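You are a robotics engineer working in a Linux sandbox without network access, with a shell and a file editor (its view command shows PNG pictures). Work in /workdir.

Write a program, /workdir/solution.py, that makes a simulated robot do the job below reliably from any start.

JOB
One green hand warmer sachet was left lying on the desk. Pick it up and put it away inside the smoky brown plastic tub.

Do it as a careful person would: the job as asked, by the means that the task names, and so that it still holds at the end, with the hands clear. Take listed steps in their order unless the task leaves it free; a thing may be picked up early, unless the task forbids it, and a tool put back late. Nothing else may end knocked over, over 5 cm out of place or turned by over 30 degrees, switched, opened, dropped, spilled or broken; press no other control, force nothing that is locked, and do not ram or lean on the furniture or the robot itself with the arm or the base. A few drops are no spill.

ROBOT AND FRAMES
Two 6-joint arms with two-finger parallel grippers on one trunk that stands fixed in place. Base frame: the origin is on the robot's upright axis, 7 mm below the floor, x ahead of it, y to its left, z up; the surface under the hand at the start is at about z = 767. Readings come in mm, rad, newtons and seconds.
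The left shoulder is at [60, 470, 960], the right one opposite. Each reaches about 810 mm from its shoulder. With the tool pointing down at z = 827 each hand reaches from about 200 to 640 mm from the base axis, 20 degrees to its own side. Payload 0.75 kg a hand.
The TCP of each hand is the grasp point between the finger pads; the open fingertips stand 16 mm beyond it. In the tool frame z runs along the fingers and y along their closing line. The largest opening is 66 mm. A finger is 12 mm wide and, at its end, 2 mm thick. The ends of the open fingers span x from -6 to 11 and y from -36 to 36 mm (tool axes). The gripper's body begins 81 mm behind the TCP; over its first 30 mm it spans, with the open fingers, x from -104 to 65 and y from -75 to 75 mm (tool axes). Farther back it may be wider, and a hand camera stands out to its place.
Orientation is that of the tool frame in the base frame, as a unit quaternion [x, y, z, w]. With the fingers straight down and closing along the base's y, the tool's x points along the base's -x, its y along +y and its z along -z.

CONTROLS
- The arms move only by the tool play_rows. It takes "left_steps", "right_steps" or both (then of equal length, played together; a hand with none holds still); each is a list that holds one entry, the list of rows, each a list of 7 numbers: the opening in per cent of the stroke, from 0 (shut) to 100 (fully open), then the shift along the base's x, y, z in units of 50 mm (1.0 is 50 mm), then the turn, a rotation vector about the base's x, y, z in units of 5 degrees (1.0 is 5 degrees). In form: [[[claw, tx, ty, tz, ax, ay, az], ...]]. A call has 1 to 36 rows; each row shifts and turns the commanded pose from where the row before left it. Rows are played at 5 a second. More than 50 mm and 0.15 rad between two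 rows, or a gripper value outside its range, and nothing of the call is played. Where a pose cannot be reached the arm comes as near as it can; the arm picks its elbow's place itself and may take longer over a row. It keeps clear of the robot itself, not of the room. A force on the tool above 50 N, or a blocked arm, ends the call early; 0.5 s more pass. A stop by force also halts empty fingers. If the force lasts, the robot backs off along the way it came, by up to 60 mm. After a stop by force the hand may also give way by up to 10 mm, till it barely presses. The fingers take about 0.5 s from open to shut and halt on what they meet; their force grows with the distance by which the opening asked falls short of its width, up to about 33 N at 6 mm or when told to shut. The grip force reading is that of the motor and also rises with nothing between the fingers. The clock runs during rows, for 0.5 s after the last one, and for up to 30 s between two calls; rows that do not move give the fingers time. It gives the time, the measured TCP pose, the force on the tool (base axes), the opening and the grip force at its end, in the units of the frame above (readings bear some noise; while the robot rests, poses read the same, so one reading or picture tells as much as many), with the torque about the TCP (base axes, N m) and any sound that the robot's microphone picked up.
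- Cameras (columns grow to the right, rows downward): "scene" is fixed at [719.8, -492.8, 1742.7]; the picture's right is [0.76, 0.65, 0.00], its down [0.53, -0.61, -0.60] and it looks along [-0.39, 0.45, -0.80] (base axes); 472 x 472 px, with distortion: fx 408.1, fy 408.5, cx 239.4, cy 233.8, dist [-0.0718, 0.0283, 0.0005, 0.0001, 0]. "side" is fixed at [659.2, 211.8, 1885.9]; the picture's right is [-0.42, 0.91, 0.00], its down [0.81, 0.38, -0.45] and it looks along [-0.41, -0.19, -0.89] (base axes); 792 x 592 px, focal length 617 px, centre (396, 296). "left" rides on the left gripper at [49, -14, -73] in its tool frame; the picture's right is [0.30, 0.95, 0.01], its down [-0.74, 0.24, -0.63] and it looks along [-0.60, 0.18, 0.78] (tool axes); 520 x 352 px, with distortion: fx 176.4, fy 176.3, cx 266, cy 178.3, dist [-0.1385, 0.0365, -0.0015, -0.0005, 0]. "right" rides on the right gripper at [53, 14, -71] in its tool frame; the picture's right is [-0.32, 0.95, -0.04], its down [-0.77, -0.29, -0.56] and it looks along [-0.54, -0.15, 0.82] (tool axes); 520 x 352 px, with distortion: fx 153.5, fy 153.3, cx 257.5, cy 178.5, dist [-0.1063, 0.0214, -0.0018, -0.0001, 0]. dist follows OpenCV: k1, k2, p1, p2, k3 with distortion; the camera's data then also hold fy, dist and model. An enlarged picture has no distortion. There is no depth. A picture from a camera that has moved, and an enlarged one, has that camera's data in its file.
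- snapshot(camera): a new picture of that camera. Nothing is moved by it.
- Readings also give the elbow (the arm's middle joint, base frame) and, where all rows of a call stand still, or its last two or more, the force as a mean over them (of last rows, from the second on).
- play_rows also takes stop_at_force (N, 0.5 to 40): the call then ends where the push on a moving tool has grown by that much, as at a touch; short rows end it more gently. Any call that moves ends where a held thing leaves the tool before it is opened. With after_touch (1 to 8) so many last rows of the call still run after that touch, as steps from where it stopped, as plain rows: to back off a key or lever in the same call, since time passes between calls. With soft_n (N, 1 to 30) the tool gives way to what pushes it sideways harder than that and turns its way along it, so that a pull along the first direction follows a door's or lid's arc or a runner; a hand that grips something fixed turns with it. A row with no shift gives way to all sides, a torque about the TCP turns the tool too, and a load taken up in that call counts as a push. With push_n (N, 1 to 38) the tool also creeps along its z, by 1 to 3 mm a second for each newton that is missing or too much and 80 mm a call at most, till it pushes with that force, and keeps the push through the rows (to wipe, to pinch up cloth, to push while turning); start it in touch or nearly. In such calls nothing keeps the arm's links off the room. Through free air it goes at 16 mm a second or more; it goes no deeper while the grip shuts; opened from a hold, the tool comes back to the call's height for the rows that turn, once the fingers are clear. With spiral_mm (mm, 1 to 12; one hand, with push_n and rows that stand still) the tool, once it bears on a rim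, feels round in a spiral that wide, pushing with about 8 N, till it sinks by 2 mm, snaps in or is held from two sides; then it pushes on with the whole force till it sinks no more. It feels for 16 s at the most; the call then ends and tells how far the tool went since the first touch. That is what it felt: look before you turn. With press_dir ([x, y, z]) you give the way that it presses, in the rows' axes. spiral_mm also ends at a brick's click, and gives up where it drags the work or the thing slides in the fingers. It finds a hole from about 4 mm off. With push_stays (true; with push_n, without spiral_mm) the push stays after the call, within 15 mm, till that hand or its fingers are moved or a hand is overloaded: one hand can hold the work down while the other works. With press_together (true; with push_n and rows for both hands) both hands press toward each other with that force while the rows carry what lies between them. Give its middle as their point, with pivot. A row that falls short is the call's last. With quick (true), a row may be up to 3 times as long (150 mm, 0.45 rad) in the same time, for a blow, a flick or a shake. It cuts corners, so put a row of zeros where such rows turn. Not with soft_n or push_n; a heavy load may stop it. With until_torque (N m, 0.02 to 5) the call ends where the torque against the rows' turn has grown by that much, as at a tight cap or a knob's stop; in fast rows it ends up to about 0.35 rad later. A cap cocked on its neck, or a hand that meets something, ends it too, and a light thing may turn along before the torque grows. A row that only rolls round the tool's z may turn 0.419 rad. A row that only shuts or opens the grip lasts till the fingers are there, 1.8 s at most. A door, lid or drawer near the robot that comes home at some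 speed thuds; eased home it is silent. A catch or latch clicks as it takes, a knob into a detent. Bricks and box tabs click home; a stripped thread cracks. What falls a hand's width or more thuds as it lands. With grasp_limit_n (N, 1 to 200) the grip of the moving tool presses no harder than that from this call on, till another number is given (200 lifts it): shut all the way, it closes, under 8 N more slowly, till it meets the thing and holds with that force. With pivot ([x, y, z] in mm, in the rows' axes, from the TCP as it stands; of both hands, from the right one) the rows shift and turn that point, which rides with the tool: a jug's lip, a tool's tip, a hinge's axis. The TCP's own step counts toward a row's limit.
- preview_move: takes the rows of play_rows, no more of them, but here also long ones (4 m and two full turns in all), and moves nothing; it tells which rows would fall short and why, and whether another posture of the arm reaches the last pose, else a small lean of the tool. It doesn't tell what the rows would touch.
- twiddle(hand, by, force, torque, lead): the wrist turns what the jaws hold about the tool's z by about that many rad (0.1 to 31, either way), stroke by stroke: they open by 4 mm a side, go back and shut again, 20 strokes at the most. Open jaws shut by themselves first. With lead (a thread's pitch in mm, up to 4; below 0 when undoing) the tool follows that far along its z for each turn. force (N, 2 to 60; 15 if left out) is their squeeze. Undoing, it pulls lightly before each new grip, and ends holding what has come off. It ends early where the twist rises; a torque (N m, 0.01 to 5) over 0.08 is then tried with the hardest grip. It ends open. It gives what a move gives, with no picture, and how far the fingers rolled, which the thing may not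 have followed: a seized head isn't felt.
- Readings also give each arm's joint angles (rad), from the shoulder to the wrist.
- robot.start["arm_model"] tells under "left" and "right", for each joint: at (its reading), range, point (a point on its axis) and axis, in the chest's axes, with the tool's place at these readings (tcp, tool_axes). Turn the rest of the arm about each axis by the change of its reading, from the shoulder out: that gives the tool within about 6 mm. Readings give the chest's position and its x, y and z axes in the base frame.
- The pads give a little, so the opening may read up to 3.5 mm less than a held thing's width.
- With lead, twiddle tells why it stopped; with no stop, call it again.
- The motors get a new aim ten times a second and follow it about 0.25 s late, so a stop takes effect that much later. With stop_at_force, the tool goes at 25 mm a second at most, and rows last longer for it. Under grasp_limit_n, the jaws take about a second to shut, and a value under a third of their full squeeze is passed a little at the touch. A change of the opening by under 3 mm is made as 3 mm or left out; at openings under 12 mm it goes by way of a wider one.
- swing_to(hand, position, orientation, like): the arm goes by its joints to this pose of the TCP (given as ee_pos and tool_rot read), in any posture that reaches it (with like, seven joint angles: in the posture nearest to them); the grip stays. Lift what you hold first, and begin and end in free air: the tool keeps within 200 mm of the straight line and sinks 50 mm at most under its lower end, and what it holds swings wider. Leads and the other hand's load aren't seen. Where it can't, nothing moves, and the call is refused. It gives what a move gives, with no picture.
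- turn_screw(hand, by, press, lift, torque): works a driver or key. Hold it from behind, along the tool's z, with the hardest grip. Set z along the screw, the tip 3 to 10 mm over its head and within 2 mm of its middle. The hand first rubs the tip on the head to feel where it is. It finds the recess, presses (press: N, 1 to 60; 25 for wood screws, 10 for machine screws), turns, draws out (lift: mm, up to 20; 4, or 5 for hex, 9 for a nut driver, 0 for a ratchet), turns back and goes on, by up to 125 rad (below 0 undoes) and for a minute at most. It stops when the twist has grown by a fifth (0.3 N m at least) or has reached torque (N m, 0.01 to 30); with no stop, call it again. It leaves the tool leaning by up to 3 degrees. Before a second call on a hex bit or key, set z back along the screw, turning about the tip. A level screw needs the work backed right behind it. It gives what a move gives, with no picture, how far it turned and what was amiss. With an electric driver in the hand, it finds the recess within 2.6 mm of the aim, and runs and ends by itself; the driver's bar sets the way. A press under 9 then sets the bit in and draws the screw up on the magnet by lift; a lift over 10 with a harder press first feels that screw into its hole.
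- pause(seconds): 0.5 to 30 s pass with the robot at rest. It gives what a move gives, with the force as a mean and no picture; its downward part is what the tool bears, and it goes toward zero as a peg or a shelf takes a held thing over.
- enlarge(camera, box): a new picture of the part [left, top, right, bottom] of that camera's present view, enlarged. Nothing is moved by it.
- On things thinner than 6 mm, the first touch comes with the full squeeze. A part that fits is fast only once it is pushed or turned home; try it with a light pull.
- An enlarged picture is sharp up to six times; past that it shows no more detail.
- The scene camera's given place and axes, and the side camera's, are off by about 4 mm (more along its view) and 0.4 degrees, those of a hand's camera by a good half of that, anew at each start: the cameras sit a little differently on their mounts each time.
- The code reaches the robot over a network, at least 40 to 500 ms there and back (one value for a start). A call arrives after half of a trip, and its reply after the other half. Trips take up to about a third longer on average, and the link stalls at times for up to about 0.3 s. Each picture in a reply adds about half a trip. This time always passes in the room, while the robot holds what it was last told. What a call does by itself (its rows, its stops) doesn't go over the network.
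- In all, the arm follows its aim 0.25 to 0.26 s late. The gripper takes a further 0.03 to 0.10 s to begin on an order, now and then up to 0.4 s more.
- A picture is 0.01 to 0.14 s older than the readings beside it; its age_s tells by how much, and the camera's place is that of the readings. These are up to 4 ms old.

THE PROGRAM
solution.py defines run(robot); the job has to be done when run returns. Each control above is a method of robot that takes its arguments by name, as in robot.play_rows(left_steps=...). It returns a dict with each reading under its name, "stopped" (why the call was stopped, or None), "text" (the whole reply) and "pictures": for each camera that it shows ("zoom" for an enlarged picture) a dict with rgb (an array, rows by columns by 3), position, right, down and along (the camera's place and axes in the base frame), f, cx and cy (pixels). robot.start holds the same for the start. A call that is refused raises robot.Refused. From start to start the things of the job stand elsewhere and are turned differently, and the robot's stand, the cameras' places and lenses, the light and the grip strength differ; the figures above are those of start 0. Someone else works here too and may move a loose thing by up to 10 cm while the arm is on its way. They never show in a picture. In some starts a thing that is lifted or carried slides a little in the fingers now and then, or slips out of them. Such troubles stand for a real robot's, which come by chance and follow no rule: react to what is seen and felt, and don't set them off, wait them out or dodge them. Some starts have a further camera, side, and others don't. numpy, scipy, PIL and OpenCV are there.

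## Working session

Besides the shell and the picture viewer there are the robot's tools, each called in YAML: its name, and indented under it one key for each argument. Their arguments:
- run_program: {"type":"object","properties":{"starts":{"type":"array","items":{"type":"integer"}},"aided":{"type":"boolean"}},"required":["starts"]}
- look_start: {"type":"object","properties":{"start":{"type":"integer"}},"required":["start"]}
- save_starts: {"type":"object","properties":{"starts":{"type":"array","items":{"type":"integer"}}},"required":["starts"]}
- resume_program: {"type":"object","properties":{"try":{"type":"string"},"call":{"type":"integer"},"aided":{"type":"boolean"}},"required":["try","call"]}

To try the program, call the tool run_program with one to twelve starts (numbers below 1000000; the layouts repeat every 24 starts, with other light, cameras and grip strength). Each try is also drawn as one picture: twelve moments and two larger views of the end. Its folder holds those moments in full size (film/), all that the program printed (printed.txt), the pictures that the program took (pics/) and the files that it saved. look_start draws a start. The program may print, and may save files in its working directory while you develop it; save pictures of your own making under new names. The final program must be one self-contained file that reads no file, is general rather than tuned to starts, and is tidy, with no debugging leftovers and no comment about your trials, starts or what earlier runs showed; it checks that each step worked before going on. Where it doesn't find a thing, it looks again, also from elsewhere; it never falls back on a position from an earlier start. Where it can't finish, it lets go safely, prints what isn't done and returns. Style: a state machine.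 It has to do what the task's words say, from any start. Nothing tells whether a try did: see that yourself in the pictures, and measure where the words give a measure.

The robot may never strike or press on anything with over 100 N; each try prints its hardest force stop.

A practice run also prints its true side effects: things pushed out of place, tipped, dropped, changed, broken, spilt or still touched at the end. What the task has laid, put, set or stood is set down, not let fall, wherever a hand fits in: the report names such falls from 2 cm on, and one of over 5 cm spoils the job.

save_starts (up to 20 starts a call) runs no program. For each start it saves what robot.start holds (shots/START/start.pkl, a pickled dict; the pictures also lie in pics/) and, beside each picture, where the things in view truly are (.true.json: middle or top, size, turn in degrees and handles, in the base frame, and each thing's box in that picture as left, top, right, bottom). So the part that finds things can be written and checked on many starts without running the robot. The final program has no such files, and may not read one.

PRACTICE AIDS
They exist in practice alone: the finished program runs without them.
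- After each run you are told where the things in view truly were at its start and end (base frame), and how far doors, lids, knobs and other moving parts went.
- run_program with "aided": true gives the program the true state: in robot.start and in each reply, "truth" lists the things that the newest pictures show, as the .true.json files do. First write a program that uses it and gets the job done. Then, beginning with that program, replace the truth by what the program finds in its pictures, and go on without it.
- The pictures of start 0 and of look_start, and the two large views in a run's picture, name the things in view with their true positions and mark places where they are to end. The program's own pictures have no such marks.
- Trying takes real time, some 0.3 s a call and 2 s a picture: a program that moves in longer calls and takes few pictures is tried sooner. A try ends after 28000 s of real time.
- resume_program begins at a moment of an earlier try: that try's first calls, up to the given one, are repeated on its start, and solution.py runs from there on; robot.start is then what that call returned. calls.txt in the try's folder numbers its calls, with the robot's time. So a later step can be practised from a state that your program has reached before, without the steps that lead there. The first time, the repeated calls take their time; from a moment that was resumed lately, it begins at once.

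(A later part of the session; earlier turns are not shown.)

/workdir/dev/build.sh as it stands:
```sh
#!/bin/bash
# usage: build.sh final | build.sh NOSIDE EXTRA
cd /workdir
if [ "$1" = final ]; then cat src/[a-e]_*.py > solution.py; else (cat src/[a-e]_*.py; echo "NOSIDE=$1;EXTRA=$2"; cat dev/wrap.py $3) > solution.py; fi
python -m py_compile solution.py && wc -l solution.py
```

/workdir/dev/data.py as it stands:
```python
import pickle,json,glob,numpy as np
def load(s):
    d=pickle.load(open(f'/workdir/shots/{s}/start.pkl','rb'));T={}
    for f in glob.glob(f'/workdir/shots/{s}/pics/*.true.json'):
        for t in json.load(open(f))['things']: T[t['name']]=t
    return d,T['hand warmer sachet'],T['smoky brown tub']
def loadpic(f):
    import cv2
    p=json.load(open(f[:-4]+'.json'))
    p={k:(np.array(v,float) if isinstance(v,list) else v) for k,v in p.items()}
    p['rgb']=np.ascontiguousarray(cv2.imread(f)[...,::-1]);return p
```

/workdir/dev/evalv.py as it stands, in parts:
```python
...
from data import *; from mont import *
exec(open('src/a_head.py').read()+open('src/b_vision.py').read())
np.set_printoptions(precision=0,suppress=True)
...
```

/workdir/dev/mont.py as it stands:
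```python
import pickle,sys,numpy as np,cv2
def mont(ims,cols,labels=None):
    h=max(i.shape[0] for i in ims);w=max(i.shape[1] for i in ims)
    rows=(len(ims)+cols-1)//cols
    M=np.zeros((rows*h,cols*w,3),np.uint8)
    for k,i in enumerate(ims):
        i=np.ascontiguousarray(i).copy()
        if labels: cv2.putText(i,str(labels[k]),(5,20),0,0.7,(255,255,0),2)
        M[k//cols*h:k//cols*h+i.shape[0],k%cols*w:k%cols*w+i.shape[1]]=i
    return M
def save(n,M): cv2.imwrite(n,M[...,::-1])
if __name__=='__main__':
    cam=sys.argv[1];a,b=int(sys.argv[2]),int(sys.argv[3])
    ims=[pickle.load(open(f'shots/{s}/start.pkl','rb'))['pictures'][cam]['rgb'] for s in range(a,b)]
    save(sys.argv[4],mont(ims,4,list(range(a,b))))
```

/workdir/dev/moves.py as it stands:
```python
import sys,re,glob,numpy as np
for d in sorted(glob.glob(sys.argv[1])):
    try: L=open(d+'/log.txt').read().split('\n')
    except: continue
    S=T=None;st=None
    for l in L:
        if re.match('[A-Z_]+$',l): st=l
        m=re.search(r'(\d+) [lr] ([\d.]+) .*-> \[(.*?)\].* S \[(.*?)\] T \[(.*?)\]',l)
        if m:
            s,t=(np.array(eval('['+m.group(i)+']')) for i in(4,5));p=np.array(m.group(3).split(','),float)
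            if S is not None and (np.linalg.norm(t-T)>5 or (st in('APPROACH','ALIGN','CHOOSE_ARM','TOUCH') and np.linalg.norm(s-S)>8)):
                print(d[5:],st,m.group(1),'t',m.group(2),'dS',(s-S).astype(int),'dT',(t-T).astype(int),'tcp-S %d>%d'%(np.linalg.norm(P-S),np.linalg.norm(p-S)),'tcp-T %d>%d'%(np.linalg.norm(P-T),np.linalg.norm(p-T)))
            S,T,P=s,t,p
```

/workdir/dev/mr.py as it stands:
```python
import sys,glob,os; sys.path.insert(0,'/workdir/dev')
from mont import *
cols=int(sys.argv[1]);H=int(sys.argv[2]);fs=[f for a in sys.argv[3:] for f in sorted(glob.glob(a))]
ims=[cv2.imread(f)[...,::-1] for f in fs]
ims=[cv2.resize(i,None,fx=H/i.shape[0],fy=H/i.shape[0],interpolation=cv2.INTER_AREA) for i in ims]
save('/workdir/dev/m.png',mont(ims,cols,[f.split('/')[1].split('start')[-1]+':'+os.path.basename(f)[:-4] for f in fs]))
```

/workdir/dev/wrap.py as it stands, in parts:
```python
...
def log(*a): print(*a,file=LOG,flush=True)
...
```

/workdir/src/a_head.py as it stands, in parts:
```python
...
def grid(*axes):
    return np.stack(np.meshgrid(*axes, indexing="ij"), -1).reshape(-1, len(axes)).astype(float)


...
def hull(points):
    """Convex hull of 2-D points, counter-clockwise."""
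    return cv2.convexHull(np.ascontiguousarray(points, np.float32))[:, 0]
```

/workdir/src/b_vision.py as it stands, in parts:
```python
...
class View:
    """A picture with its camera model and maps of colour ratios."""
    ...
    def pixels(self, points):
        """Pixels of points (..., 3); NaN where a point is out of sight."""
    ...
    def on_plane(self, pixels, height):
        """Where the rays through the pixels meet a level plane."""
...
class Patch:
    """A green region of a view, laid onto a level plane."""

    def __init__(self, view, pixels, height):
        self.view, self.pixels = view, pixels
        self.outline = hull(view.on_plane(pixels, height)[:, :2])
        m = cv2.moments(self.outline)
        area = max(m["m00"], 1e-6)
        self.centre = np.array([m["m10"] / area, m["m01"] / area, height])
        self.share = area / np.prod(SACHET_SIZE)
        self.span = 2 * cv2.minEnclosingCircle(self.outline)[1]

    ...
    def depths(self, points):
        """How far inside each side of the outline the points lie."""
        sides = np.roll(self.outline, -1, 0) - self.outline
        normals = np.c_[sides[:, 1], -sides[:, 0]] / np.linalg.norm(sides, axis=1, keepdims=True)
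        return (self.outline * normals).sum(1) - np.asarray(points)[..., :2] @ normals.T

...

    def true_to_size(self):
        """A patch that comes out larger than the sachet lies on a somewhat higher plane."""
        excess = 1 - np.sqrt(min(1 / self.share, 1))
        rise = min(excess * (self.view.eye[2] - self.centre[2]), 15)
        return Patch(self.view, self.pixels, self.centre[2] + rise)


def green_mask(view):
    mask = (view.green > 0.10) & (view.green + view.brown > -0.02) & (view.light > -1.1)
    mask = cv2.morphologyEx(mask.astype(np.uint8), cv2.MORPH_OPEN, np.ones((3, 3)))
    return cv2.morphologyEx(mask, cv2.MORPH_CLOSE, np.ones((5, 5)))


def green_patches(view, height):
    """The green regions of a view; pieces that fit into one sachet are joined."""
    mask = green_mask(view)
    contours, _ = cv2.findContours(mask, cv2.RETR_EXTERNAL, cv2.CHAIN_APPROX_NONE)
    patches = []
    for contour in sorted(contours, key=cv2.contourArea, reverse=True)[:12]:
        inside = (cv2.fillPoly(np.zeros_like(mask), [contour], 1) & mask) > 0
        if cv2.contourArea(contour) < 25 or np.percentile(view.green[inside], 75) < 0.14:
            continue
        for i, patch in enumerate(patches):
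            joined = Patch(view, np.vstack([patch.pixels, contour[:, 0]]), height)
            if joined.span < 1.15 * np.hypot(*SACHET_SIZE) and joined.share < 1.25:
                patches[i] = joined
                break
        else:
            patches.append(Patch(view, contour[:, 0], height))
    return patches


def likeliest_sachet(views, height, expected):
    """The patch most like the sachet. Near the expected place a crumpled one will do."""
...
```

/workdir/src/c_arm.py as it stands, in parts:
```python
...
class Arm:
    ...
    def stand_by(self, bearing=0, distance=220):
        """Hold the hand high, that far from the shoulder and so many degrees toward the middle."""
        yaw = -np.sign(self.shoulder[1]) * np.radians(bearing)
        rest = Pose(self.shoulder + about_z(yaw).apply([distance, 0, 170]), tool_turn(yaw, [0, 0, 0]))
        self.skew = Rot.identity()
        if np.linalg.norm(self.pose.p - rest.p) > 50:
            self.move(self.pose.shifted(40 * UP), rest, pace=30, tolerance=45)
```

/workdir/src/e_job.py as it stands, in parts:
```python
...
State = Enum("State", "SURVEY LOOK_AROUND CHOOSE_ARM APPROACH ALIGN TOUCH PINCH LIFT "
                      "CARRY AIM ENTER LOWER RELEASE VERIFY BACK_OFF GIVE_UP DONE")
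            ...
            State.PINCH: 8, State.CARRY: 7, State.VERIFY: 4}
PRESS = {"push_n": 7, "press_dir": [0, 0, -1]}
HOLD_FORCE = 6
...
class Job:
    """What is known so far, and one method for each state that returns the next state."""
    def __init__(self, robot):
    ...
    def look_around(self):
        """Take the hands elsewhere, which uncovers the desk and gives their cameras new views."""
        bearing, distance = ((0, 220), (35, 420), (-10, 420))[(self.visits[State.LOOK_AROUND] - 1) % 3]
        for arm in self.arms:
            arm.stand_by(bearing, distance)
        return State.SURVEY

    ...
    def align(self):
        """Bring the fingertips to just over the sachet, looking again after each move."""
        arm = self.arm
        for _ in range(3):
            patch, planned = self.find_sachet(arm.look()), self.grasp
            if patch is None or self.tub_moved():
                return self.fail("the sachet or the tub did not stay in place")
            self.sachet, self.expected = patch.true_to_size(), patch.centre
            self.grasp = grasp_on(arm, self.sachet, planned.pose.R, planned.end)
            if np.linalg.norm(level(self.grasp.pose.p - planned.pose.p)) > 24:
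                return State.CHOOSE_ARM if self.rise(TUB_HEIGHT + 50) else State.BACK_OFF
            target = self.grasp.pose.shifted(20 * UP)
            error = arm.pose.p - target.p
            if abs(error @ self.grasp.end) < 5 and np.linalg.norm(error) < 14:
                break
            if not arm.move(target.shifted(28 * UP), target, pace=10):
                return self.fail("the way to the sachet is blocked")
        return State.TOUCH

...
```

run_program:
  starts: [140,129,164,153,127,142,128,134,145,125]
  aided: true

```text
start 140: the program ran to its end; ended at 64 s after 44 calls; force stops 0; side effects: none; picture: runs/018_start140/film.png
truly, at the start (base frame, mm): hand warmer sachet middle [524.0, -55.0, 769.0], turned -59.0 degrees; smoky brown tub middle [397.0, 122.0, 826.0], turned -135.0 degrees
truly, at the end (base frame, mm): hand warmer sachet middle [412.0, 141.0, 775.0]; smoky brown tub middle [397.0, 123.0, 826.0], turned -135.0 degrees
truly, parts that move: side unit top drawer slides from 0 (shut) to 360 (open) mm: 0 at the start, 0 to 0 on the way, 0 at the end; side unit middle drawer slides from 0 (shut) to 360 (open) mm: 32.2 at the start, 32.2 to 32.2 on the way, 32.2 at the end
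Done: the sachet lies in the tub.
sur cho L app ali tou pin lif car aim ent low 27 rel ver

start 129: the program ran to its end; ended at 61 s after 44 calls; force stops 0; side effects: none; picture: runs/018_start129/film.png
truly, at the start (base frame, mm): hand warmer sachet middle [579.0, -36.0, 761.0], turned -98.0 degrees; smoky brown tub middle [401.0, 149.0, 819.0], turned -141.0 degrees; desk lamp middle [657.0, 377.0, 985.0], turned -42.0 degrees
truly, at the end (base frame, mm): hand warmer sachet middle [410.0, 160.0, 769.0]; smoky brown tub middle [401.0, 149.0, 819.0], turned -141.0 degrees
truly, parts that move: side unit top drawer slides from 0 (shut) to 360 (open) mm: 44 at the start, 44 to 44 on the way, 44 at the end; ink pad lid turns from 0 (shut) to 115 (open) degrees: -0 at the start, -0 to -0 on the way, -0 at the end; desk fan speed dial turns from 0 (shut) to 120 (open) degrees: 0 at the start, 0 to 0 on the way, 0 at the end; side unit middle drawer slides from 0 (shut) to 360 (open) mm: 29.8 at the start, 29.8 to 29.8 on the way, 29.8 at the end; desk fan vanes turns from 0 (shut) to 180 (open) degrees: 0 at the start, 0 to 0 on the way, 0 at the end; desk lamp switch slides from 0 (shut) to 2 (open) mm: -0 at the start, -0 to -0 on the way, -0 at the end
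Done: the sachet lies in the tub.
sur cho L app ali tou pin lif car aim ent low 32 rel ver

start 164: the program ran to its end; ended at 69 s after 47 calls; force stops 0; side effects: none; picture: runs/018_start164/film.png
truly, at the start (base frame, mm): hand warmer sachet middle [524.0, -55.0, 769.0], turned -59.0 degrees; smoky brown tub middle [397.0, 123.0, 826.0], turned -135.0 degrees; mug middle [673.0, 81.0, 813.0], turned -130.0 degrees
truly, at the end (base frame, mm): hand warmer sachet middle [396.0, 119.0, 774.0]; smoky brown tub middle [397.0, 123.0, 826.0], turned -135.0 degrees
truly, parts that move: side unit top drawer slides from 0 (shut) to 360 (open) mm: 0 at the start, 0 to 0 on the way, 0 at the end; side unit middle drawer slides from 0 (shut) to 360 (open) mm: 32.2 at the start, 32.2 to 32.2 on the way, 32.2 at the end; desk fan speed dial turns from 0 (shut) to 120 (open) degrees: 0 at the start, 0 to 0 on the way, 0 at the end
Done: the sachet lies in the tub.
sur cho L app ali tou pin lif car aim ent low 30 rel ver

start 153: the program ran to its end; ended at 123 s after 72 calls; force stops 0; side effects: none; picture: runs/018_start153/film.png
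truly, at the start (base frame, mm): hand warmer sachet middle [579.0, -36.0, 761.0], turned -98.0 degrees; smoky brown tub middle [401.0, 149.0, 819.0], turned -141.0 degrees
truly, at the end (base frame, mm): hand warmer sachet middle [390.0, 146.0, 785.0]; smoky brown tub middle [401.0, 149.0, 819.0], turned -141.0 degrees
truly, parts that move: side unit top drawer slides from 0 (shut) to 360 (open) mm: 44 at the start, 44 to 44 on the way, 44 at the end; ink pad lid turns from 0 (shut) to 115 (open) degrees: -0 at the start, -0 to -0 on the way, -0 at the end; desk fan speed dial turns from 0 (shut) to 120 (open) degrees: 0 at the start, 0 to 0 on the way, 0 at the end; side unit middle drawer slides from 0 (shut) to 360 (open) mm: 29.8 at the start, 29.8 to 29.8 on the way, 29.8 at the end; desk fan vanes turns from 0 (shut) to 180 (open) degrees: 0 at the start, 0 to 0 on the way, 0 at the end; desk lamp switch slides from 0 (shut) to 2 (open) mm: -0 at the start, -0 to -0 on the way, -0 at the end
Done: the sachet lies in the tub.
sur cho L app ali cho L app ali cho L app ali tou pin lif car aim ent low 34 rel ver

start 127: the program ran to its end; ended at 88 s after 47 calls; force stops 0; side effects: none; picture: runs/018_start127/film.png
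truly, at the start (base frame, mm): hand warmer sachet middle [542.0, -62.0, 762.0], turned -27.0 degrees; smoky brown tub middle [351.0, 49.0, 820.0], turned 135.0 degrees
truly, at the end (base frame, mm): hand warmer sachet middle [329.0, 58.0, 774.0]; smoky brown tub middle [328.0, 52.0, 820.0], turned 134.0 degrees
truly, parts that move: side unit top drawer slides from 0 (shut) to 360 (open) mm: 0 at the start, 0 to 0 on the way, 0 at the end; desk fan speed dial turns from 0 (shut) to 120 (open) degrees: 0 at the start, 0 to 0 on the way, 0 at the end; side unit middle drawer slides from 0 (shut) to 360 (open) mm: 58.6 at the start, 58.6 to 58.6 on the way, 58.6 at the end; desk fan vanes turns from 0 (shut) to 180 (open) degrees: 0 at the start, 0 to 0 on the way, 0 at the end
Done: the sachet lies in the tub.
sur cho R app ali tou pin lif car aim ent low 32 rel ver

start 142: the program ran to its end; ended at 123 s after 93 calls; force stops 0; side effects: none; picture: runs/018_start142/film.png
truly, at the start (base frame, mm): hand warmer sachet middle [634.0, -131.0, 772.0], turned -23.0 degrees; smoky brown tub middle [478.0, 21.0, 830.0], turned 125.0 degrees
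truly, at the end (base frame, mm): hand warmer sachet middle [492.0, 3.0, 785.0]; smoky brown tub middle [475.0, 16.0, 830.0], turned 124.0 degrees
truly, parts that move: side unit top drawer slides from 0 (shut) to 360 (open) mm: 0 at the start, 0 to 0 on the way, 0 at the end; desk fan speed dial turns from 0 (shut) to 120 (open) degrees: 0 at the start, 0 to 0 on the way, 0 at the end; side unit middle drawer slides from 0 (shut) to 360 (open) mm: 0 at the start, 0 to 0 on the way, 0 at the end; desk fan vanes turns from 0 (shut) to 180 (open) degrees: 0 at the start, 0 to 0 on the way, 0 at the end
Done: the sachet lies in the tub.
sur cho R app ali cho R app ali tou ali tou ali tou pin lif car aim ent low 37 rel ver

start 128: the program ran to its end; ended at 75 s after 43 calls; force stops 0; side effects: none; picture: runs/018_start128/film.png
truly, at the start (base frame, mm): hand warmer sachet middle [569.0, -98.0, 757.0], turned 134.0 degrees; smoky brown tub middle [445.0, 32.0, 815.0], turned 29.0 degrees
truly, at the end (base frame, mm): hand warmer sachet middle [482.0, 38.0, 765.0]; smoky brown tub middle [445.0, 32.0, 815.0], turned 29.0 degrees
truly, parts that move: side unit top drawer slides from 0 (shut) to 360 (open) mm: 0 at the start, 0 to 0 on the way, 0 at the end; desk fan speed dial turns from 0 (shut) to 120 (open) degrees: 0 at the start, 0 to 0 on the way, 0 at the end; side unit middle drawer slides from 0 (shut) to 360 (open) mm: 0 at the start, 0 to 0 on the way, 0 at the end; desk lamp switch slides from 0 (shut) to 2 (open) mm: -0 at the start, -0 to -0 on the way, -0 at the end
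Done: the sachet lies in the tub.
sur cho R app ali tou pin lif car aim ent low 30 rel ver

start 134: the program ran to its end; ended at 95 s after 56 calls; force stops 0; side effects: none; picture: runs/018_start134/film.png
truly, at the start (base frame, mm): hand warmer sachet middle [610.0, -140.0, 767.0], turned -171.0 degrees; smoky brown tub middle [517.0, 51.0, 825.0], turned -141.0 degrees
truly, at the end (base frame, mm): hand warmer sachet middle [502.0, 39.0, 774.0]; smoky brown tub middle [519.0, 50.0, 825.0], turned -142.0 degrees
truly, parts that move: side unit top drawer slides from 0 (shut) to 360 (open) mm: 0 at the start, 0 to 0 on the way, 0 at the end; side unit middle drawer slides from 0 (shut) to 360 (open) mm: 0 at the start, 0 to 0 on the way, 0 at the end; desk fan speed dial turns from 0 (shut) to 120 (open) degrees: 0 at the start, 0 to 0 on the way, 0 at the end; desk fan vanes turns from 0 (shut) to 180 (open) degrees: 0 at the start, 0 to 0 on the way, 0 at the end
Done: the sachet lies in the tub.
sur cho R app ali cho R app ali tou pin lif car aim ent low 50 rel ver

start 145: the program ran to its end; ended at 112 s after 56 calls; force stops 0; side effects: none; picture: runs/018_start145/film.png
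truly, at the start (base frame, mm): hand warmer sachet middle [606.0, -99.0, 767.0], turned 31.0 degrees; smoky brown tub middle [495.0, 87.0, 824.0], turned 33.0 degrees
truly, at the end (base frame, mm): hand warmer sachet middle [472.0, 67.0, 774.0]; smoky brown tub middle [495.0, 87.0, 824.0], turned 33.0 degrees
truly, parts that move: side unit top drawer slides from 0 (shut) to 360 (open) mm: 64.1 at the start, 64.1 to 64.1 on the way, 64.1 at the end; ink pad lid turns from 0 (shut) to 115 (open) degrees: -0 at the start, -0 to -0 on the way, -0 at the end; side unit middle drawer slides from 0 (shut) to 360 (open) mm: 0 at the start, 0 to 0 on the way, 0 at the end; desk fan speed dial turns from 0 (shut) to 120 (open) degrees: 0 at the start, 0 to 0 on the way, 0 at the end; desk fan vanes turns from 0 (shut) to 180 (open) degrees: 0 at the start, 0 to 0 on the way, 0 at the end
Done: the sachet lies in the tub.
sur cho R app ali cho R app ali tou pin lif car aim ent low 60 rel ver

start 125: the program ran to its end; ended at 85 s after 45 calls; force stops 0; side effects: none; picture: runs/018_start125/film.png
truly, at the start (base frame, mm): hand warmer sachet middle [615.0, -165.0, 772.0], turned -166.0 degrees; smoky brown tub middle [418.0, -29.0, 830.0], turned -134.0 degrees
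truly, at the end (base frame, mm): hand warmer sachet middle [426.0, -20.0, 778.0]; smoky brown tub middle [418.0, -29.0, 830.0], turned -134.0 degrees
truly, parts that move: side unit top drawer slides from 0 (shut) to 360 (open) mm: 0 at the start, 0 to 0 on the way, 0 at the end; desk fan speed dial turns from 0 (shut) to 120 (open) degrees: 0 at the start, 0 to 0 on the way, 0 at the end; desk fan vanes turns from 0 (shut) to 180 (open) degrees: 0 at the start, 0 to 0 on the way, 0 at the end; side unit middle drawer slides from 0 (shut) to 360 (open) mm: 0 at the start, 0 to 0 on the way, 0 at the end
Done: the sachet lies in the tub.
sur cho R app ali tou pin lif car aim ent low 31 rel ver
```

```bash
cd /workdir && python dev/moves.py 'runs/01[78]_*' | cut -c1-80; grep -v moved runs/018_start127/log.txt | dev/sq 150 | sed -n '/^AIM/,/^VERIFY/p'; for s in 142 153; do echo == $s; sed -n '1,/^PINCH/p' runs/018_start$s/log.txt | sed 's/F \[.*\] w [0-9.]* [0-9.]*//; s/T \[.*//; s/\[[^]]*\] ->//' | grep -v -E '^  tub|^CHOOSE|^APPROACH|moved' | dev/sq 110; done
```

```text
017_start146 LOWER 32 t 49.4 dS [  5   0 -46] dT [7 2 0] tcp-S 34>34 tcp-T 48>41
017_start165 ALIGN 12 t 24.5 dS [ 62 -10   0] dT [0 0 0] tcp-S 117>21 tcp-T 314>
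017_start167 ALIGN 12 t 27.8 dS [ 47 -85   0] dT [0 0 0] tcp-S 128>29 tcp-T 248>
017_start167 ALIGN 24 t 50.4 dS [-9 -2  1] dT [0 0 0] tcp-S 30>33 tcp-T 344>339
018_start127 LOWER 37 t 65.0 dS [-10   3 -40] dT [-22   3   0] tcp-S 30>25 tcp-T
018_start134 ALIGN 9 t 23.5 dS [ 62 -49   0] dT [0 0 0] tcp-S 99>39 tcp-T 218>22
018_start142 ALIGN 8 t 17.3 dS [86  7  0] dT [0 0 0] tcp-S 94>32 tcp-T 224>223
018_start145 ALIGN 9 t 25.1 dS [ 45 -39   0] dT [0 0 0] tcp-S 97>39 tcp-T 222>23
018_start153 ALIGN 8 t 19.2 dS [-75  22   0] dT [0 0 0] tcp-S 112>36 tcp-T 220>2
AIM
 SIGHT 26 True 0.52 [-8.3 4.6 -4.9] yaw 3.1 skew [0.3 4.3 -0. ] abs [349. 51.5 753.5]
 29 r 54.8 [-2.7 8.6 -73.8] -> [345.3 45.7 935.2] F [-1.7 -4.3 3.2] w 4.2 3.4 S [347 60 909] T [351 49 820]
 30 r 56.5 [1. 1.9 -29.3] -> [344.8 45.8 903.2] F [-12.7 -23.9 -2.9] w 4.2 3.6 S [345 58 876] T [351 49 820]
 place [-0. -0. 33.] [219.9 7.5 2. -0. ] desk 758 tubz 754
ENTER
 SIGHT 31 True 0.33 [-0.9 3. 0.6] yaw 0.5 skew [-0.1 2. -0. ] abs [348.1 54.5 754.1]
 34 r 61.4 [0.2 5.1 -50.3] -> [346.7 51.7 855.8] F [-1.3 -3.7 3.8] w 4.2 3.4 S [348 64 828] T [351 49 820]
 place [0. 0. 33.] [219.9 7.5 2. -0. ] desk 758 tubz 754
 tail [-0.7 43.3 53.3 16.3] lowest 28.545171050314593
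LOWER
 37 r 65 [-1.7 -0.8 -53.2] -> [344.4 51.5 806.2] F [2.7 3.7 5.1] w 3.4 3.5 S [338 67 788] T [329 52 820]
 AT [0.9 -0.2 36.6] over desk 32
 tail [23.8 10.8 10.8 24.8] lowest 7.545171050314593
RELEASE
 38 r 66.7 [0. 0. 0.] -> [343.2 50.7 802] F [-7.6 -14.9 2.4] w 12.2 0.7 S [334 65 782] T [328 52 820]
 39 r 67.8 [0. 0. 0.] -> [343.3 51.2 802.1] F [0.8 1.9 4.2] w 20.2 1 S [333 61 781] T [328 52 820]
 40 r 69.1 [0. 0. 0.] -> [343.3 50.9 802] F [-5.5 -12.1 1.8] w 28.2 0.1 S [331 62 778] T [328 52 820]
 41 r 70.3 [0. 0. 0.] -> [342.4 51.3 801.9] F [-4.7 -9.2 3.2] w 40.2 0.2 S [330 61 778] T [328 52 820]
 42 r 73.8 [-1.1 -2.1 181.2] -> [343.7 51.6 956.5] F [10 18.5 -0.1] w 40.2 0.1 S [329 58 774] T [328 52 820]
 43 r 75.3 [-2.4 -2.4 26.5] -> [342.5 49.7 984.7] F [16 26.7 5] w 40.2 0.2 S [329 58 774] T [328 52 820]
VERIFY
== 142
SURVEY
 sachet 2 [632.2 -122.3 764. ] share 1.02 tips [-272.2 -265.6]
 3 l 9.6 [285.2 471.4 1150.4] S [634 -131 772] 
 4 r 14.6 [623.2 -146.9 864.7] S [634 -131 772] 
 grasp [632.2 -122.3 764. ] [71.3 33.1 -11.2 0. ] [0.9 -0.3 -0. ] err [-7. -17.8 86.1]
ALIGN
 sachet 5 [644.5 -120.1 764. ] share 1.12 tips [24.2 4.8]
 8 r 17.3 [637.2 -133.9 804.3] S [720 -124 772] 
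 sachet 9 [744.6 -113.2 764. ] share 1.44 tips [-11.5 -71.4]
 12 r 20.5 [635.7 -132.2 914.8] S [720 -124 772] 
 13 r 21.7 [638 -133.9 948.6] S [720 -124 772] 
 grasp [656.6 -167.5 775.5] [71.3 33.1 -11.2 0. ] [0.9 -0.3 -0. ] err [-15. 41.3 159.3]
 14 r 27.3 [685.2 -168.4 899.9] S [720 -124 772] 
 15 r 28.3 [683 -165.1 867.6] S [720 -124 772] 
 grasp [725.4 -153.4 775.5] [17.2 13.3 -43. 0. ] [0.3 -1. -0. ] err [-33.3 -9. 79. ]
ALIGN
 sachet 16 [730. -121.9 764. ] share 1.19 tips [-9.9 6. ]
 19 r 31.3 [715.5 -155.9 803.2] S [720 -124 772] 
 sachet 20 [739.5 -116.8 764. ] share 1.55 tips [8.7 33.2]
 grasp [725.2 -154.3 774.5] [17.2 13.3 -43. 0. ] [0.3 -1. -0. ] err [-0.7 1.2 15.5]
TOUCH
 23 r 33.5 [716.2 -155.7 790.8] S [720 -124 773] 
 24 r 35.1 [717.9 -154.8 788.3] S [721 -124 773] 
 25 r 36.7 [719.1 -153 788.7] S [723 -122 773] 
 sachet 26 [714.5 -127.8 775.8] share 0.87 tips [-2.8 37.2]
 27 r 38.6 [712.6 -159 808.2] S [717 -126 773] 
 28 r 40.2 [722.2 -153.3 854.3] S [717 -126 773] 
ALIGN
 sachet 29 [726.1 -128.4 775.8] share 0.69 tips [-0.6 24.8]
 32 r 42.8 [712.5 -141 836] S [717 -126 773] 
 33 r 44.2 [709.1 -143.4 817.7] S [717 -126 773] 
 sachet 34 [712.8 -130.5 775.8] share 0.98 tips [15.1 32.5]
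 37 r 46.8 [710 -155.4 807.9] S [717 -126 773] 
 sachet 38 [711.5 -131.4 775.8] share 0.96 tips [8. 37.9]
 grasp [718.4 -153.6 775.8] [17.2 13.3 -43. 0. ] [0.3 -1. -0. ] err [0.7 1.1 19. ]
TOUCH
 41 r 49 [710.8 -156 796.1] S [717 -126 773] 
 42 r 50.6 [712.2 -155.2 789.5] S [719 -126 773] 
 43 r 52.2 [714.3 -156.2 789.3] S [721 -127 773] 
 sachet 44 [710.4 -134.4 776.4] share 0.85 tips [-0.6 38.6]
 45 r 54.2 [705.5 -160.6 808.3] S [715 -131 773] 
 46 r 55.8 [716.2 -153.8 852.2] S [715 -131 773] 
ALIGN
 sachet 47 [720.7 -131.9 776.4] share 0.73 tips [0.9 26.1]
 50 r 58.1 [716.4 -144.4 847.9] S [715 -131 773] 
 51 r 59.8 [706.6 -146 804.4] S [715 -131 773] 
 sachet 52 [708.7 -135.2 776.4] share 0.96 tips [12.3 31.9]
 55 r 62.5 [704.4 -152.8 811.9] S [713 -132 773] 
 sachet 56 [705.9 -137.2 776.4] share 0.94 tips [9.1 33.5]
 grasp [711.5 -155.1 776.4] [17.2 13.3 -43. 0. ] [0.3 -1. -0. ] err [2.1 5.2 22.4]
TOUCH
 59 r 64.7 [704.4 -153.3 798] S [713 -132 773] 
 60 r 66.3 [704.1 -148.1 789.5] S [715 -134 773] 
 61 r 67.9 [705.5 -147 789.2] S [717 -135 773] 
 sachet 62 [706.4 -140.7 776.4] share 0.87 tips [10. 27.2]
PINCH
== 153
SURVEY
 sachet 2 [572.7 -34.8 764. ] share 0.98 tips [-663.5 -604.1]
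 3 r 9.1 [287.1 -470 1147.5] S [579 -36 761] 
 4 l 14.2 [537.8 -18.2 864.3] S [579 -36 761] 
 grasp [558.5 -44.9 764. ] [-54.5 -32.6 -23.2 0. ] [-0.8 -0.6 -0. ] err [-16.1 19.8 86.4]
ALIGN
 sachet 5 [585.3 -31. 764. ] share 0.80 tips [-3. 17.9]
 8 l 19.2 [569.3 -25 794.7] S [504 -14 761] 
 sachet 9 [540.7 -12.8 764. ] share 0.30 tips [-1.5 -36.3]
 12 l 24.8 [569.3 -25 912.5] S [504 -14 761] 
 13 l 26.3 [570 -25.6 944.5] S [504 -14 761] 
 grasp [540.7 -12.8 764. ] [-54.5 -32.6 -23.2 0. ] [-0.8 -0.6 -0. ] err [34.8 -20.4 167.3]
 14 l 30.7 [534.5 -2.8 903] S [504 -14 761] 
 15 l 32.2 [529.8 -3.9 862.9] S [504 -14 761] 
 grasp [536.8 -8.9 764. ] [-45.1 -17.7 -17.6 0. ] [-0.7 -0.7 -0. ] err [-3.7 1.7 83.4]
ALIGN
 sachet 16 [530.9 -11.7 764. ] share 0.45 tips [15.7 10.7]
 19 l 36.9 [528.9 -10.2 805.6] S [504 -14 761] 
 sachet 20 [519.9 -8.9 764. ] share 0.60 tips [9.3 9.1]
 23 l 41.9 [514.3 -5.1 790.3] S [504 -14 761] 
 sachet 24 [503.1 -17.6 764. ] share 0.98 tips [41.6 14.7]
 27 l 47.2 [515 -7.3 922.9] S [504 -14 761] 
 28 l 48.7 [513 -5.9 948.8] S [504 -14 761] 
 grasp [493.5 -27.2 764. ] [-45.1 -17.7 -17.6 0. ] [-0.7 -0.7 -0. ] err [23.3 17.5 169.5]
 29 l 52.6 [510 -1 895.9] S [504 -14 761] 
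 30 l 54 [510 -1.6 861.3] S [504 -14 761] 
 grasp [512.7 -5.3 764. ] [-37.7 -12.2 -15.8 0. ] [0.6 0.8 0. ] err [0. 1.6 81.5]
ALIGN
 sachet 31 [517.2 -9.5 764. ] share 0.64 tips [15.7 8.6]
 34 l 58.9 [513.2 -2.6 804.6] S [504 -14 761] 
 sachet 35 [507.6 -14.4 764. ] share 0.86 tips [30.8 8.8]
 grasp [513.3 -5.5 764. ] [-37.7 -12.2 -15.8 0. ] [0.6 0.8 0. ] err [2.4 0.8 24.7]
TOUCH
 38 l 63.3 [513.1 -2.5 789.5] S [504 -14 761] 
 39 l 65.3 [513.2 -2.9 775.8] S [504 -14 761] 
 40 l 67.4 [515.9 -3.5 775] S [506 -11 761] 
 sachet 41 [505.1 -22.7 759.2] share 1.17 tips [49.3 10.5]
PINCH
```

```bash
cd /workdir && ls runs/018_start153/pics | grep -c png; python dev/mr.py 4 352 'runs/018_start153/pics/006*.png' 'runs/018_start153/pics/010*.png' 'runs/018_start153/pics/017*.png' 'runs/018_start153/pics/032*.png' 'runs/018_start153/pics/03[678]*.png'  'runs/018_start153/film/11*.png'
```

```text
39
```

View /workdir/dev/m.png

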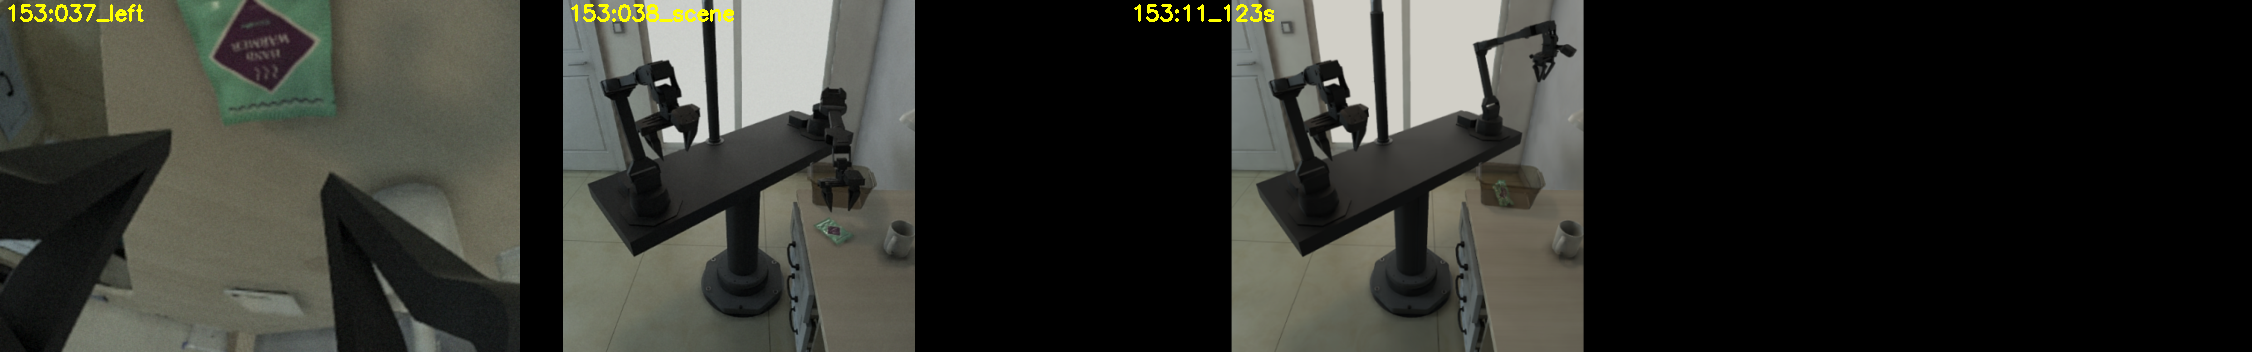

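```bash
cd /workdir && python - <<'E'
def rep(a,b):
    global s
    assert s.count(a)==1,(s.count(a),a);s=s.replace(a,b)
p='src/b_vision.py';s=open(p).read()
rep('''    def __init__(self, view, pixels, height):
        self.view, self.pixels = view, pixels
        self.outline = hull(view.on_plane(pixels, height)[:, :2])
''','''    def __init__(self, view, points, height):
        self.view, self.outline = view, hull(points[:, :2])
''')
a=s.index('    def true_to_size');b=s.index('def green_mask')
s=s[:a]+'''    def true_to_size(self):
        """A patch that comes out larger than the sachet lies on a somewhat higher plane."""
        eye, drop = self.view.eye, self.view.eye[2] - self.centre[2]
        scale = np.clip(self.share ** -0.5, 1 - 15 / drop, 1)
        return Patch(self.view, eye[:2] + scale * (self.outline - eye[:2]), eye[2] - scale * drop)

    def completed(self, whole):
        """If the picture's edge cuts this patch off, the whole one moved onto it."""
        body = grid(range(-80, 81, 4), range(-80, 81, 4), [0])
        body = body[whole.depths(whole.centre + body).min(1) > 0]
        centre = self.centre
        for _ in range(12):
            seen = ~np.isnan(self.view.pixels(centre + body)[:, 0])
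            centre = self.centre - body[seen].sum(0) / max(seen.sum(), 1)
        if seen.mean() > 0.93:
            return self
        return Patch(whole.view, whole.outline + (centre - whole.centre)[:2], centre[2])


'''+s[b:]
rep('''        for i, patch in enumerate(patches):
            joined = Patch(view, np.vstack([patch.pixels, contour[:, 0]]), height)
''','''        piece = Patch(view, view.on_plane(contour[:, 0], height), height)
        for i, patch in enumerate(patches):
            joined = Patch(view, np.vstack([patch.outline, piece.outline]), height)
''')
rep("patches.append(Patch(view, contour[:, 0], height))","patches.append(piece)")
open(p,'w').write(s)
p='src/e_job.py';s=open(p).read()
rep('''            self.sachet, self.expected = patch.true_to_size(), patch.centre
''','''            self.sachet = patch.true_to_size().completed(self.sachet)
            self.expected = self.sachet.centre
''')
open(p,'w').write(s)
E
cat > dev/shrink.py <<'E'
import sys,re; sys.path.insert(0,'dev')
from showfit import *
for d in sorted(glob.glob(sys.argv[1])):
    L=open(d+'/log.txt').read().split('\n');S=None;st=None;o=[]
    F=sorted(glob.glob(d+'/pics/*_left.png')+glob.glob(d+'/pics/*_right.png'))[2:]
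    w=likeliest_sachet([View(loadpic(d+'/pics/000_scene.png'))],764,None);k=0
    for l in L:
        if re.match('[A-Z_]+$',l): st=l
        if st=='TOUCH': break
        m=re.search(r'S \[(.*?)\]',l)
        if m: S=np.array(eval('['+m.group(1)+']'))
        if l.startswith('  sachet') and st=='ALIGN':
            p=likeliest_sachet([View(loadpic(F[k]))],764,S);k+=1
            if p is None: continue
            p=p.true_to_size();w=p.completed(w)
            if w is not p or p.share<.8: o.append('%.2f %s>%s'%(p.share,(p.centre-S)[:2].round().astype(int),(w.centre-S)[:2].round().astype(int) if w is not p else 'same'))
    if o: print(d[5:],*o,sep=' | ')
E
ls runs/018_start153/pics | grep png | head -14 | tr '\n' ' '; python dev/shrink.py 'runs/01[4578]_*'
```

```text
000_left.png 000_right.png 000_scene.png 000_side.png 001_scene.png 002_side.png 007_left.png 008_scene.png 009_side.png 011_left.png 012_scene.png 013_side.png 020_left.png 021_scene.png 015_start133 | 0.72 [ 11 -13]>[  3 -21] | 0.75 [ -7 -15]>same | 0.78 [ -5 -17]>same | 0.70 [ -8 -16]>same
015_start136 | 0.56 [-23 -26]>same
015_start137 | 0.75 [ -2 -10]>[2 0]
017_start146 | 0.35 [  6 -24]>[-13  -3] | 0.64 [-14  -9]>[-16  -6] | 0.62 [-20  -8]>same
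017_start160 | 0.26 [ 22 -11]>[-9 -1] | 0.55 [-14  -7]>[-19  -5] | 0.43 [0 5]>[-15  -6] | 0.56 [-19 -11]>same | 0.45 [-3  4]>[-9 -4] | 0.53 [-20 -14]>same | 0.53 [-7  1]>[-9 -4] | 0.56 [-18 -14]>same
017_start165 | 0.66 [21  9]>[9 0] | 0.54 [35  4]>[16 -3] | 0.80 [21  0]>[10 -2]
017_start167 | 0.84 [ 9 12]>[-3  8] | 0.73 [17 15]>[1 8] | 0.67 [17 11]>[13  5]
018_start134 | 0.84 [-8  6]>[0 4]
018_start153 | 0.80 [6 5]>[-1  8] | 0.30 [37  1]>[ 2 15] | 0.45 [27  2]>[-1  9] | 0.60 [16  5]>[-2 10] | 0.98 [-1 -4]>[-7 -1] | 0.64 [13  5]>[-3  8] | 0.86 [4 0]>[-5  2]
```

```bash
cd /workdir && python - <<'E'
p='src/b_vision.py';s=open(p).read()
a=s.index('    def true_to_size');b=s.index('def green_mask')
s=s[:a]+'''    def matched_to(self, whole):
        """This close view of the sachet, corrected by the whole of it as it was seen before.

        What the picture's edge cuts off is filled in; else the size tells the plane's height.
        """
        body, centre = grid(range(-80, 81, 4), range(-80, 81, 4), [0]), self.centre
        body = body[whole.depths(whole.centre + body).min(1) > 0]
        for _ in range(12):
            seen = ~np.isnan(self.view.pixels(centre + body)[:, 0])
            centre = self.centre - body[seen].sum(0) / max(seen.sum(), 1)
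        if seen.mean() < 0.93 and self.share < 0.93 * whole.share:
            return Patch(whole.view, whole.outline + (centre - whole.centre)[:2], centre[2])
        eye, drop = self.view.eye, self.view.eye[2] - centre[2]
        scale = np.clip(np.sqrt(whole.share / self.share), 1 - 15 / drop, 1 + 12 / drop)
        return Patch(self.view, eye[:2] + scale * (self.outline - eye[:2]), eye[2] - scale * drop)


'''+s[b:]
open(p,'w').write(s)
p='src/e_job.py';s=open(p).read().replace("patch.true_to_size().completed(self.sachet)","patch.matched_to(self.sachet)");open(p,'w').write(s)
p='dev/shrink.py';s=open(p).read()
s=s[:s.index("            p=p.true_to")]+'''            w=p.matched_to(w);e=[np.linalg.norm((x.centre-S)[:2]) for x in(p,w)];E.append(e+[p.centre[2]-Z,w.centre[2]-Z])
            if max(e)>13: o.append('%.2f %.0f>%.0f z%.0f'%(p.share,*e,w.centre[2]-Z))
    if o: print(d[5:],*o,sep=' | ')
E=np.array(E);print(np.sqrt((E**2).mean(0)),E.mean(0),E.min(0))
'''
s=s.replace("k=0\n","k=0;Z=float(re.search(r'desk (\\d+)','\\n'.join(L)).group(1))+4\n")
open(p,'w').write(s)
E
python dev/shrink.py 'runs/01[4578]_*' | cut -c1-170
```

```text
Traceback (most recent call last):
  File "/workdir/dev/shrink.py", line 15, in <module>
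    w=p.matched_to(w);e=[np.linalg.norm((x.centre-S)[:2]) for x in(p,w)];E.append(e+[p.centre[2]-Z,w.centre[2]-Z])
                                                                         ^
NameError: name 'E' is not defined. Did you mean: 'e'?
```

```bash
cd /workdir && sed -i '2a E=[]' dev/shrink.py && python dev/shrink.py 'runs/01[4578]_*' | cut -c1-170
```

```text
014_start116 | 1.51 21>7 z5 | 1.49 19>7 z4 | 1.57 22>10 z5 | 1.58 22>10 z5 | 1.55 20>11 z4
015_start133 | 0.72 17>21 z15 | 0.75 16>9 z3 | 0.78 18>13 z3 | 0.70 18>10 z3
015_start136 | 0.82 13>6 z4 | 0.56 35>13 z2 | 0.81 13>14 z16
017_start146 | 0.35 25>13 z8 | 0.64 17>17 z8 | 0.62 21>15 z-4
017_start160 | 0.26 25>9 z12 | 0.55 15>20 z12 | 0.43 5>16 z12 | 0.56 22>8 z0 | 0.45 5>17 z12 | 0.53 25>8 z0 | 0.53 7>18 z12 | 0.56 23>8 z0
017_start165 | 0.66 23>9 z-11 | 0.54 35>16 z-11 | 0.80 21>10 z-11 | 1.27 15>8 z-6
017_start167 | 0.84 15>9 z-1 | 0.73 23>8 z-1 | 0.67 20>14 z-1
018_start129 | 0.89 15>13 z1
018_start142 | 1.12 15>10 z-6 | 1.44 27>6 z-1 | 1.55 21>5 z-2
018_start153 | 0.30 37>15 z5 | 0.45 27>9 z5 | 0.60 17>11 z5 | 0.64 14>9 z5
[12.8  8.1  7.9  5.8] [10.   6.9  1.   1. ] [  0.5   0.4 -12.  -11.3]
```

```bash
cd /workdir && python - <<'E'
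def rep(a,b):
    global s
    assert s.count(a)==1,(s.count(a),a);s=s.replace(a,b)
p='src/e_job.py';s=open(p).read()
rep('''        bearing, distance = ((0, 220), (35, 420), (-10, 420))[(self.visits[State.LOOK_AROUND] - 1) % 3]
        for arm in self.arms:
            arm.stand_by(bearing, distance)
''','''        lookout = LOOKOUTS[(self.visits[State.LOOK_AROUND] - 1) % len(LOOKOUTS)]
        for arm in self.arms:
            arm.stand_by(*lookout)
''')
rep('''PRESS = {''','''LOOKOUTS = ((0, 220), (50, 380), (25, 290))     # bearing and distance from each shoulder
PRESS = {''')
open(p,'w').write(s)
E
cat > dev/x_fault.py <<'E'
_run=run
def run(robot):
    T={t['name']:t for t in robot.start['truth']};x=T['smoky brown tub']['centre'][0]
    fault={401:'blind',355:'fixedblind',368:'notub',446:'miss',443:'miss',418:'fixedblind'}[int(x)];print(fault)
    f0=Job.find_sachet
    if fault=='blind': Job.find_sachet=lambda self,*v:None
    if fault=='fixedblind':
        def look(self,camera):
            p=dict(self.robot.snapshot(camera=camera)['pictures'][camera]);p['rgb']=np.random.default_rng(0).integers(100,110,np.shape(p['rgb']));return View(p)
        Job.look=look
    if fault=='notub': Job.sight_tub=lambda self,*a:False
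    if fault=='miss':
        l0=Job.lift
        def lift(self):
            if self.visits[State.LIFT]>1: return l0(self)
            self.missed_ends.append(self.grasp.end);return State.BACK_OFF
        Job.lift=lift
    _run(robot)
E
dev/build.sh 1 0 dev/x_fault.py
```

```text
970 solution.py
```

run_program:
  starts: [177,189,168,178,187,173]
  aided: true

```text
start 177: the program ran to its end; ended at 52 s after 35 calls; force stops 0; side effects: none; picture: runs/019_start177/film.png
truly, at the start (base frame, mm): hand warmer sachet middle [579.0, -36.0, 761.0], turned -98.0 degrees; smoky brown tub middle [401.0, 149.0, 819.0], turned -141.0 degrees
truly, at the end (base frame, mm): hand warmer sachet middle [579.0, -36.0, 761.0], turned -98.0 degrees; smoky brown tub middle [401.0, 149.0, 819.0], turned -141.0 degrees
blind
Not done: the sachet is not known to be in the tub; the sachet was not found.
sur ! LOOK sur ! LOOK sur ! LOOK sur ! LOOK sur ! LOOK sur ! LOOK sur !

start 189: the program ran to its end; ended at 99 s after 49 calls; force stops 0; side effects: none; picture: runs/019_start189/film.png
truly, at the start (base frame, mm): hand warmer sachet middle [609.0, -107.0, 773.0], turned 59.0 degrees; smoky brown tub middle [355.0, 100.0, 830.0], turned 42.0 degrees
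truly, at the end (base frame, mm): hand warmer sachet middle [356.0, 98.0, 779.0]; smoky brown tub middle [355.0, 100.0, 830.0], turned 42.0 degrees; desk lamp middle [605.0, 392.0, 997.0], turned -38.0 degrees
truly, parts that move: side unit top drawer slides from 0 (shut) to 360 (open) mm: 0 at the start, 0 to 0 on the way, 0 at the end; desk fan speed dial turns from 0 (shut) to 120 (open) degrees: 0 at the start, 0 to 0 on the way, 0 at the end; side unit middle drawer slides from 0 (shut) to 360 (open) mm: 0 at the start, 0 to 0 on the way, 0 at the end; desk fan vanes turns from 0 (shut) to 180 (open) degrees: 0 at the start, 0 to 0 on the way, 0 at the end
fixedblind
Done: the sachet lies in the tub.
sur cho ! R LOOK sur ! LOOK sur cho R app ali cho R app ali tou pin lif car aim ent low 30 rel ver

start 168: the program ran to its end; ended at 90 s after 46 calls; force stops 0; side effects: warmer was dropped, not set down; hand warmer sachet was let fall 13 cm into its place; picture: runs/019_start168/film.png
truly, at the start (base frame, mm): hand warmer sachet middle [446.0, -417.0, 771.0], turned 78.0 degrees; smoky brown tub middle [368.0, -215.0, 828.0], turned -160.0 degrees
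truly, at the end (base frame, mm): hand warmer sachet middle [417.0, -200.0, 781.0]; smoky brown tub middle [368.0, -215.0, 828.0], turned -160.0 degrees
truly, parts that move: side unit top drawer slides from 0 (shut) to 360 (open) mm: 0 at the start, 0 to 0 on the way, 0 at the end; desk fan speed dial turns from 0 (shut) to 120 (open) degrees: 0 at the start, 0 to 0 on the way, 0 at the end; desk fan vanes turns from 0 (shut) to 180 (open) degrees: 0 at the start, 0 to 0 on the way, 0 at the end; side unit middle drawer slides from 0 (shut) to 360 (open) mm: 27.5 at the start, 27.5 to 27.5 on the way, 27.5 at the end
notub
Done: the sachet lies in the tub.
sur cho R app ali tou pin lif car aim ! bac car aim ! bac car aim ! bac car aim ! bac car aim ! bac car ! bac sur cho R ver

start 178: the program ran to its end; ended at 58 s after 37 calls; force stops 0; side effects: none; picture: runs/019_start178/film.png
truly, at the start (base frame, mm): hand warmer sachet middle [520.0, -122.0, 758.0], turned -169.0 degrees; smoky brown tub middle [446.0, 72.0, 816.0], turned -139.0 degrees
truly, at the end (base frame, mm): hand warmer sachet middle [479.0, 88.0, 765.0]; smoky brown tub middle [446.0, 72.0, 816.0], turned -139.0 degrees
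truly, parts that move: side unit top drawer slides from 0 (shut) to 360 (open) mm: 0 at the start, 0 to 0 on the way, 0 at the end; side unit middle drawer slides from 0 (shut) to 360 (open) mm: 0 at the start, 0 to 0 on the way, 0 at the end; desk lamp switch slides from 0 (shut) to 2 (open) mm: -0 at the start, -0 to -0 on the way, -0 at the end
miss
Done: the sachet lies in the tub.
sur cho R app ali tou pin bac car aim ent low 41 rel ver

start 187: the program ran to its end; ended at 63 s after 36 calls; force stops 0; side effects: none; picture: runs/019_start187/film.png
truly, at the start (base frame, mm): hand warmer sachet middle [579.0, -206.0, 762.0], turned -87.0 degrees; smoky brown tub middle [443.0, 48.0, 820.0], turned -139.0 degrees
truly, at the end (base frame, mm): hand warmer sachet middle [467.0, 77.0, 769.0]; smoky brown tub middle [443.0, 48.0, 820.0], turned -139.0 degrees
truly, parts that move: side unit top drawer slides from 0 (shut) to 360 (open) mm: 0 at the start, 0 to 0 on the way, 0 at the end; side unit middle drawer slides from 0 (shut) to 360 (open) mm: 0 at the start, 0 to 0 on the way, 0 at the end; desk lamp switch slides from 0 (shut) to 2 (open) mm: -0 at the start, -0 to -0 on the way, -0 at the end
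miss
Done: the sachet lies in the tub.
sur cho R app ali tou pin bac car aim ent low 34 rel ver

start 173: the program ran to its end; ended at 68 s after 35 calls; force stops 0; side effects: none; picture: runs/019_start173/film.png
truly, at the start (base frame, mm): hand warmer sachet middle [615.0, -165.0, 772.0], turned -166.0 degrees; smoky brown tub middle [418.0, -29.0, 830.0], turned -134.0 degrees
truly, at the end (base frame, mm): hand warmer sachet middle [431.0, -27.0, 779.0]; smoky brown tub middle [428.0, -30.0, 830.0], turned -134.0 degrees
truly, parts that move: side unit top drawer slides from 0 (shut) to 360 (open) mm: 0 at the start, 0 to 0 on the way, 0 at the end; desk fan speed dial turns from 0 (shut) to 120 (open) degrees: 0 at the start, 0 to 0 on the way, 0 at the end; desk fan vanes turns from 0 (shut) to 180 (open) degrees: 0 at the start, 0 to 0 on the way, 0 at the end; side unit middle drawer slides from 0 (shut) to 360 (open) mm: 0 at the start, 0 to 0 on the way, 0 at the end
fixedblind
Done: the sachet lies in the tub.
sur cho R app ali tou pin lif car aim ent low 35 rel ver
```

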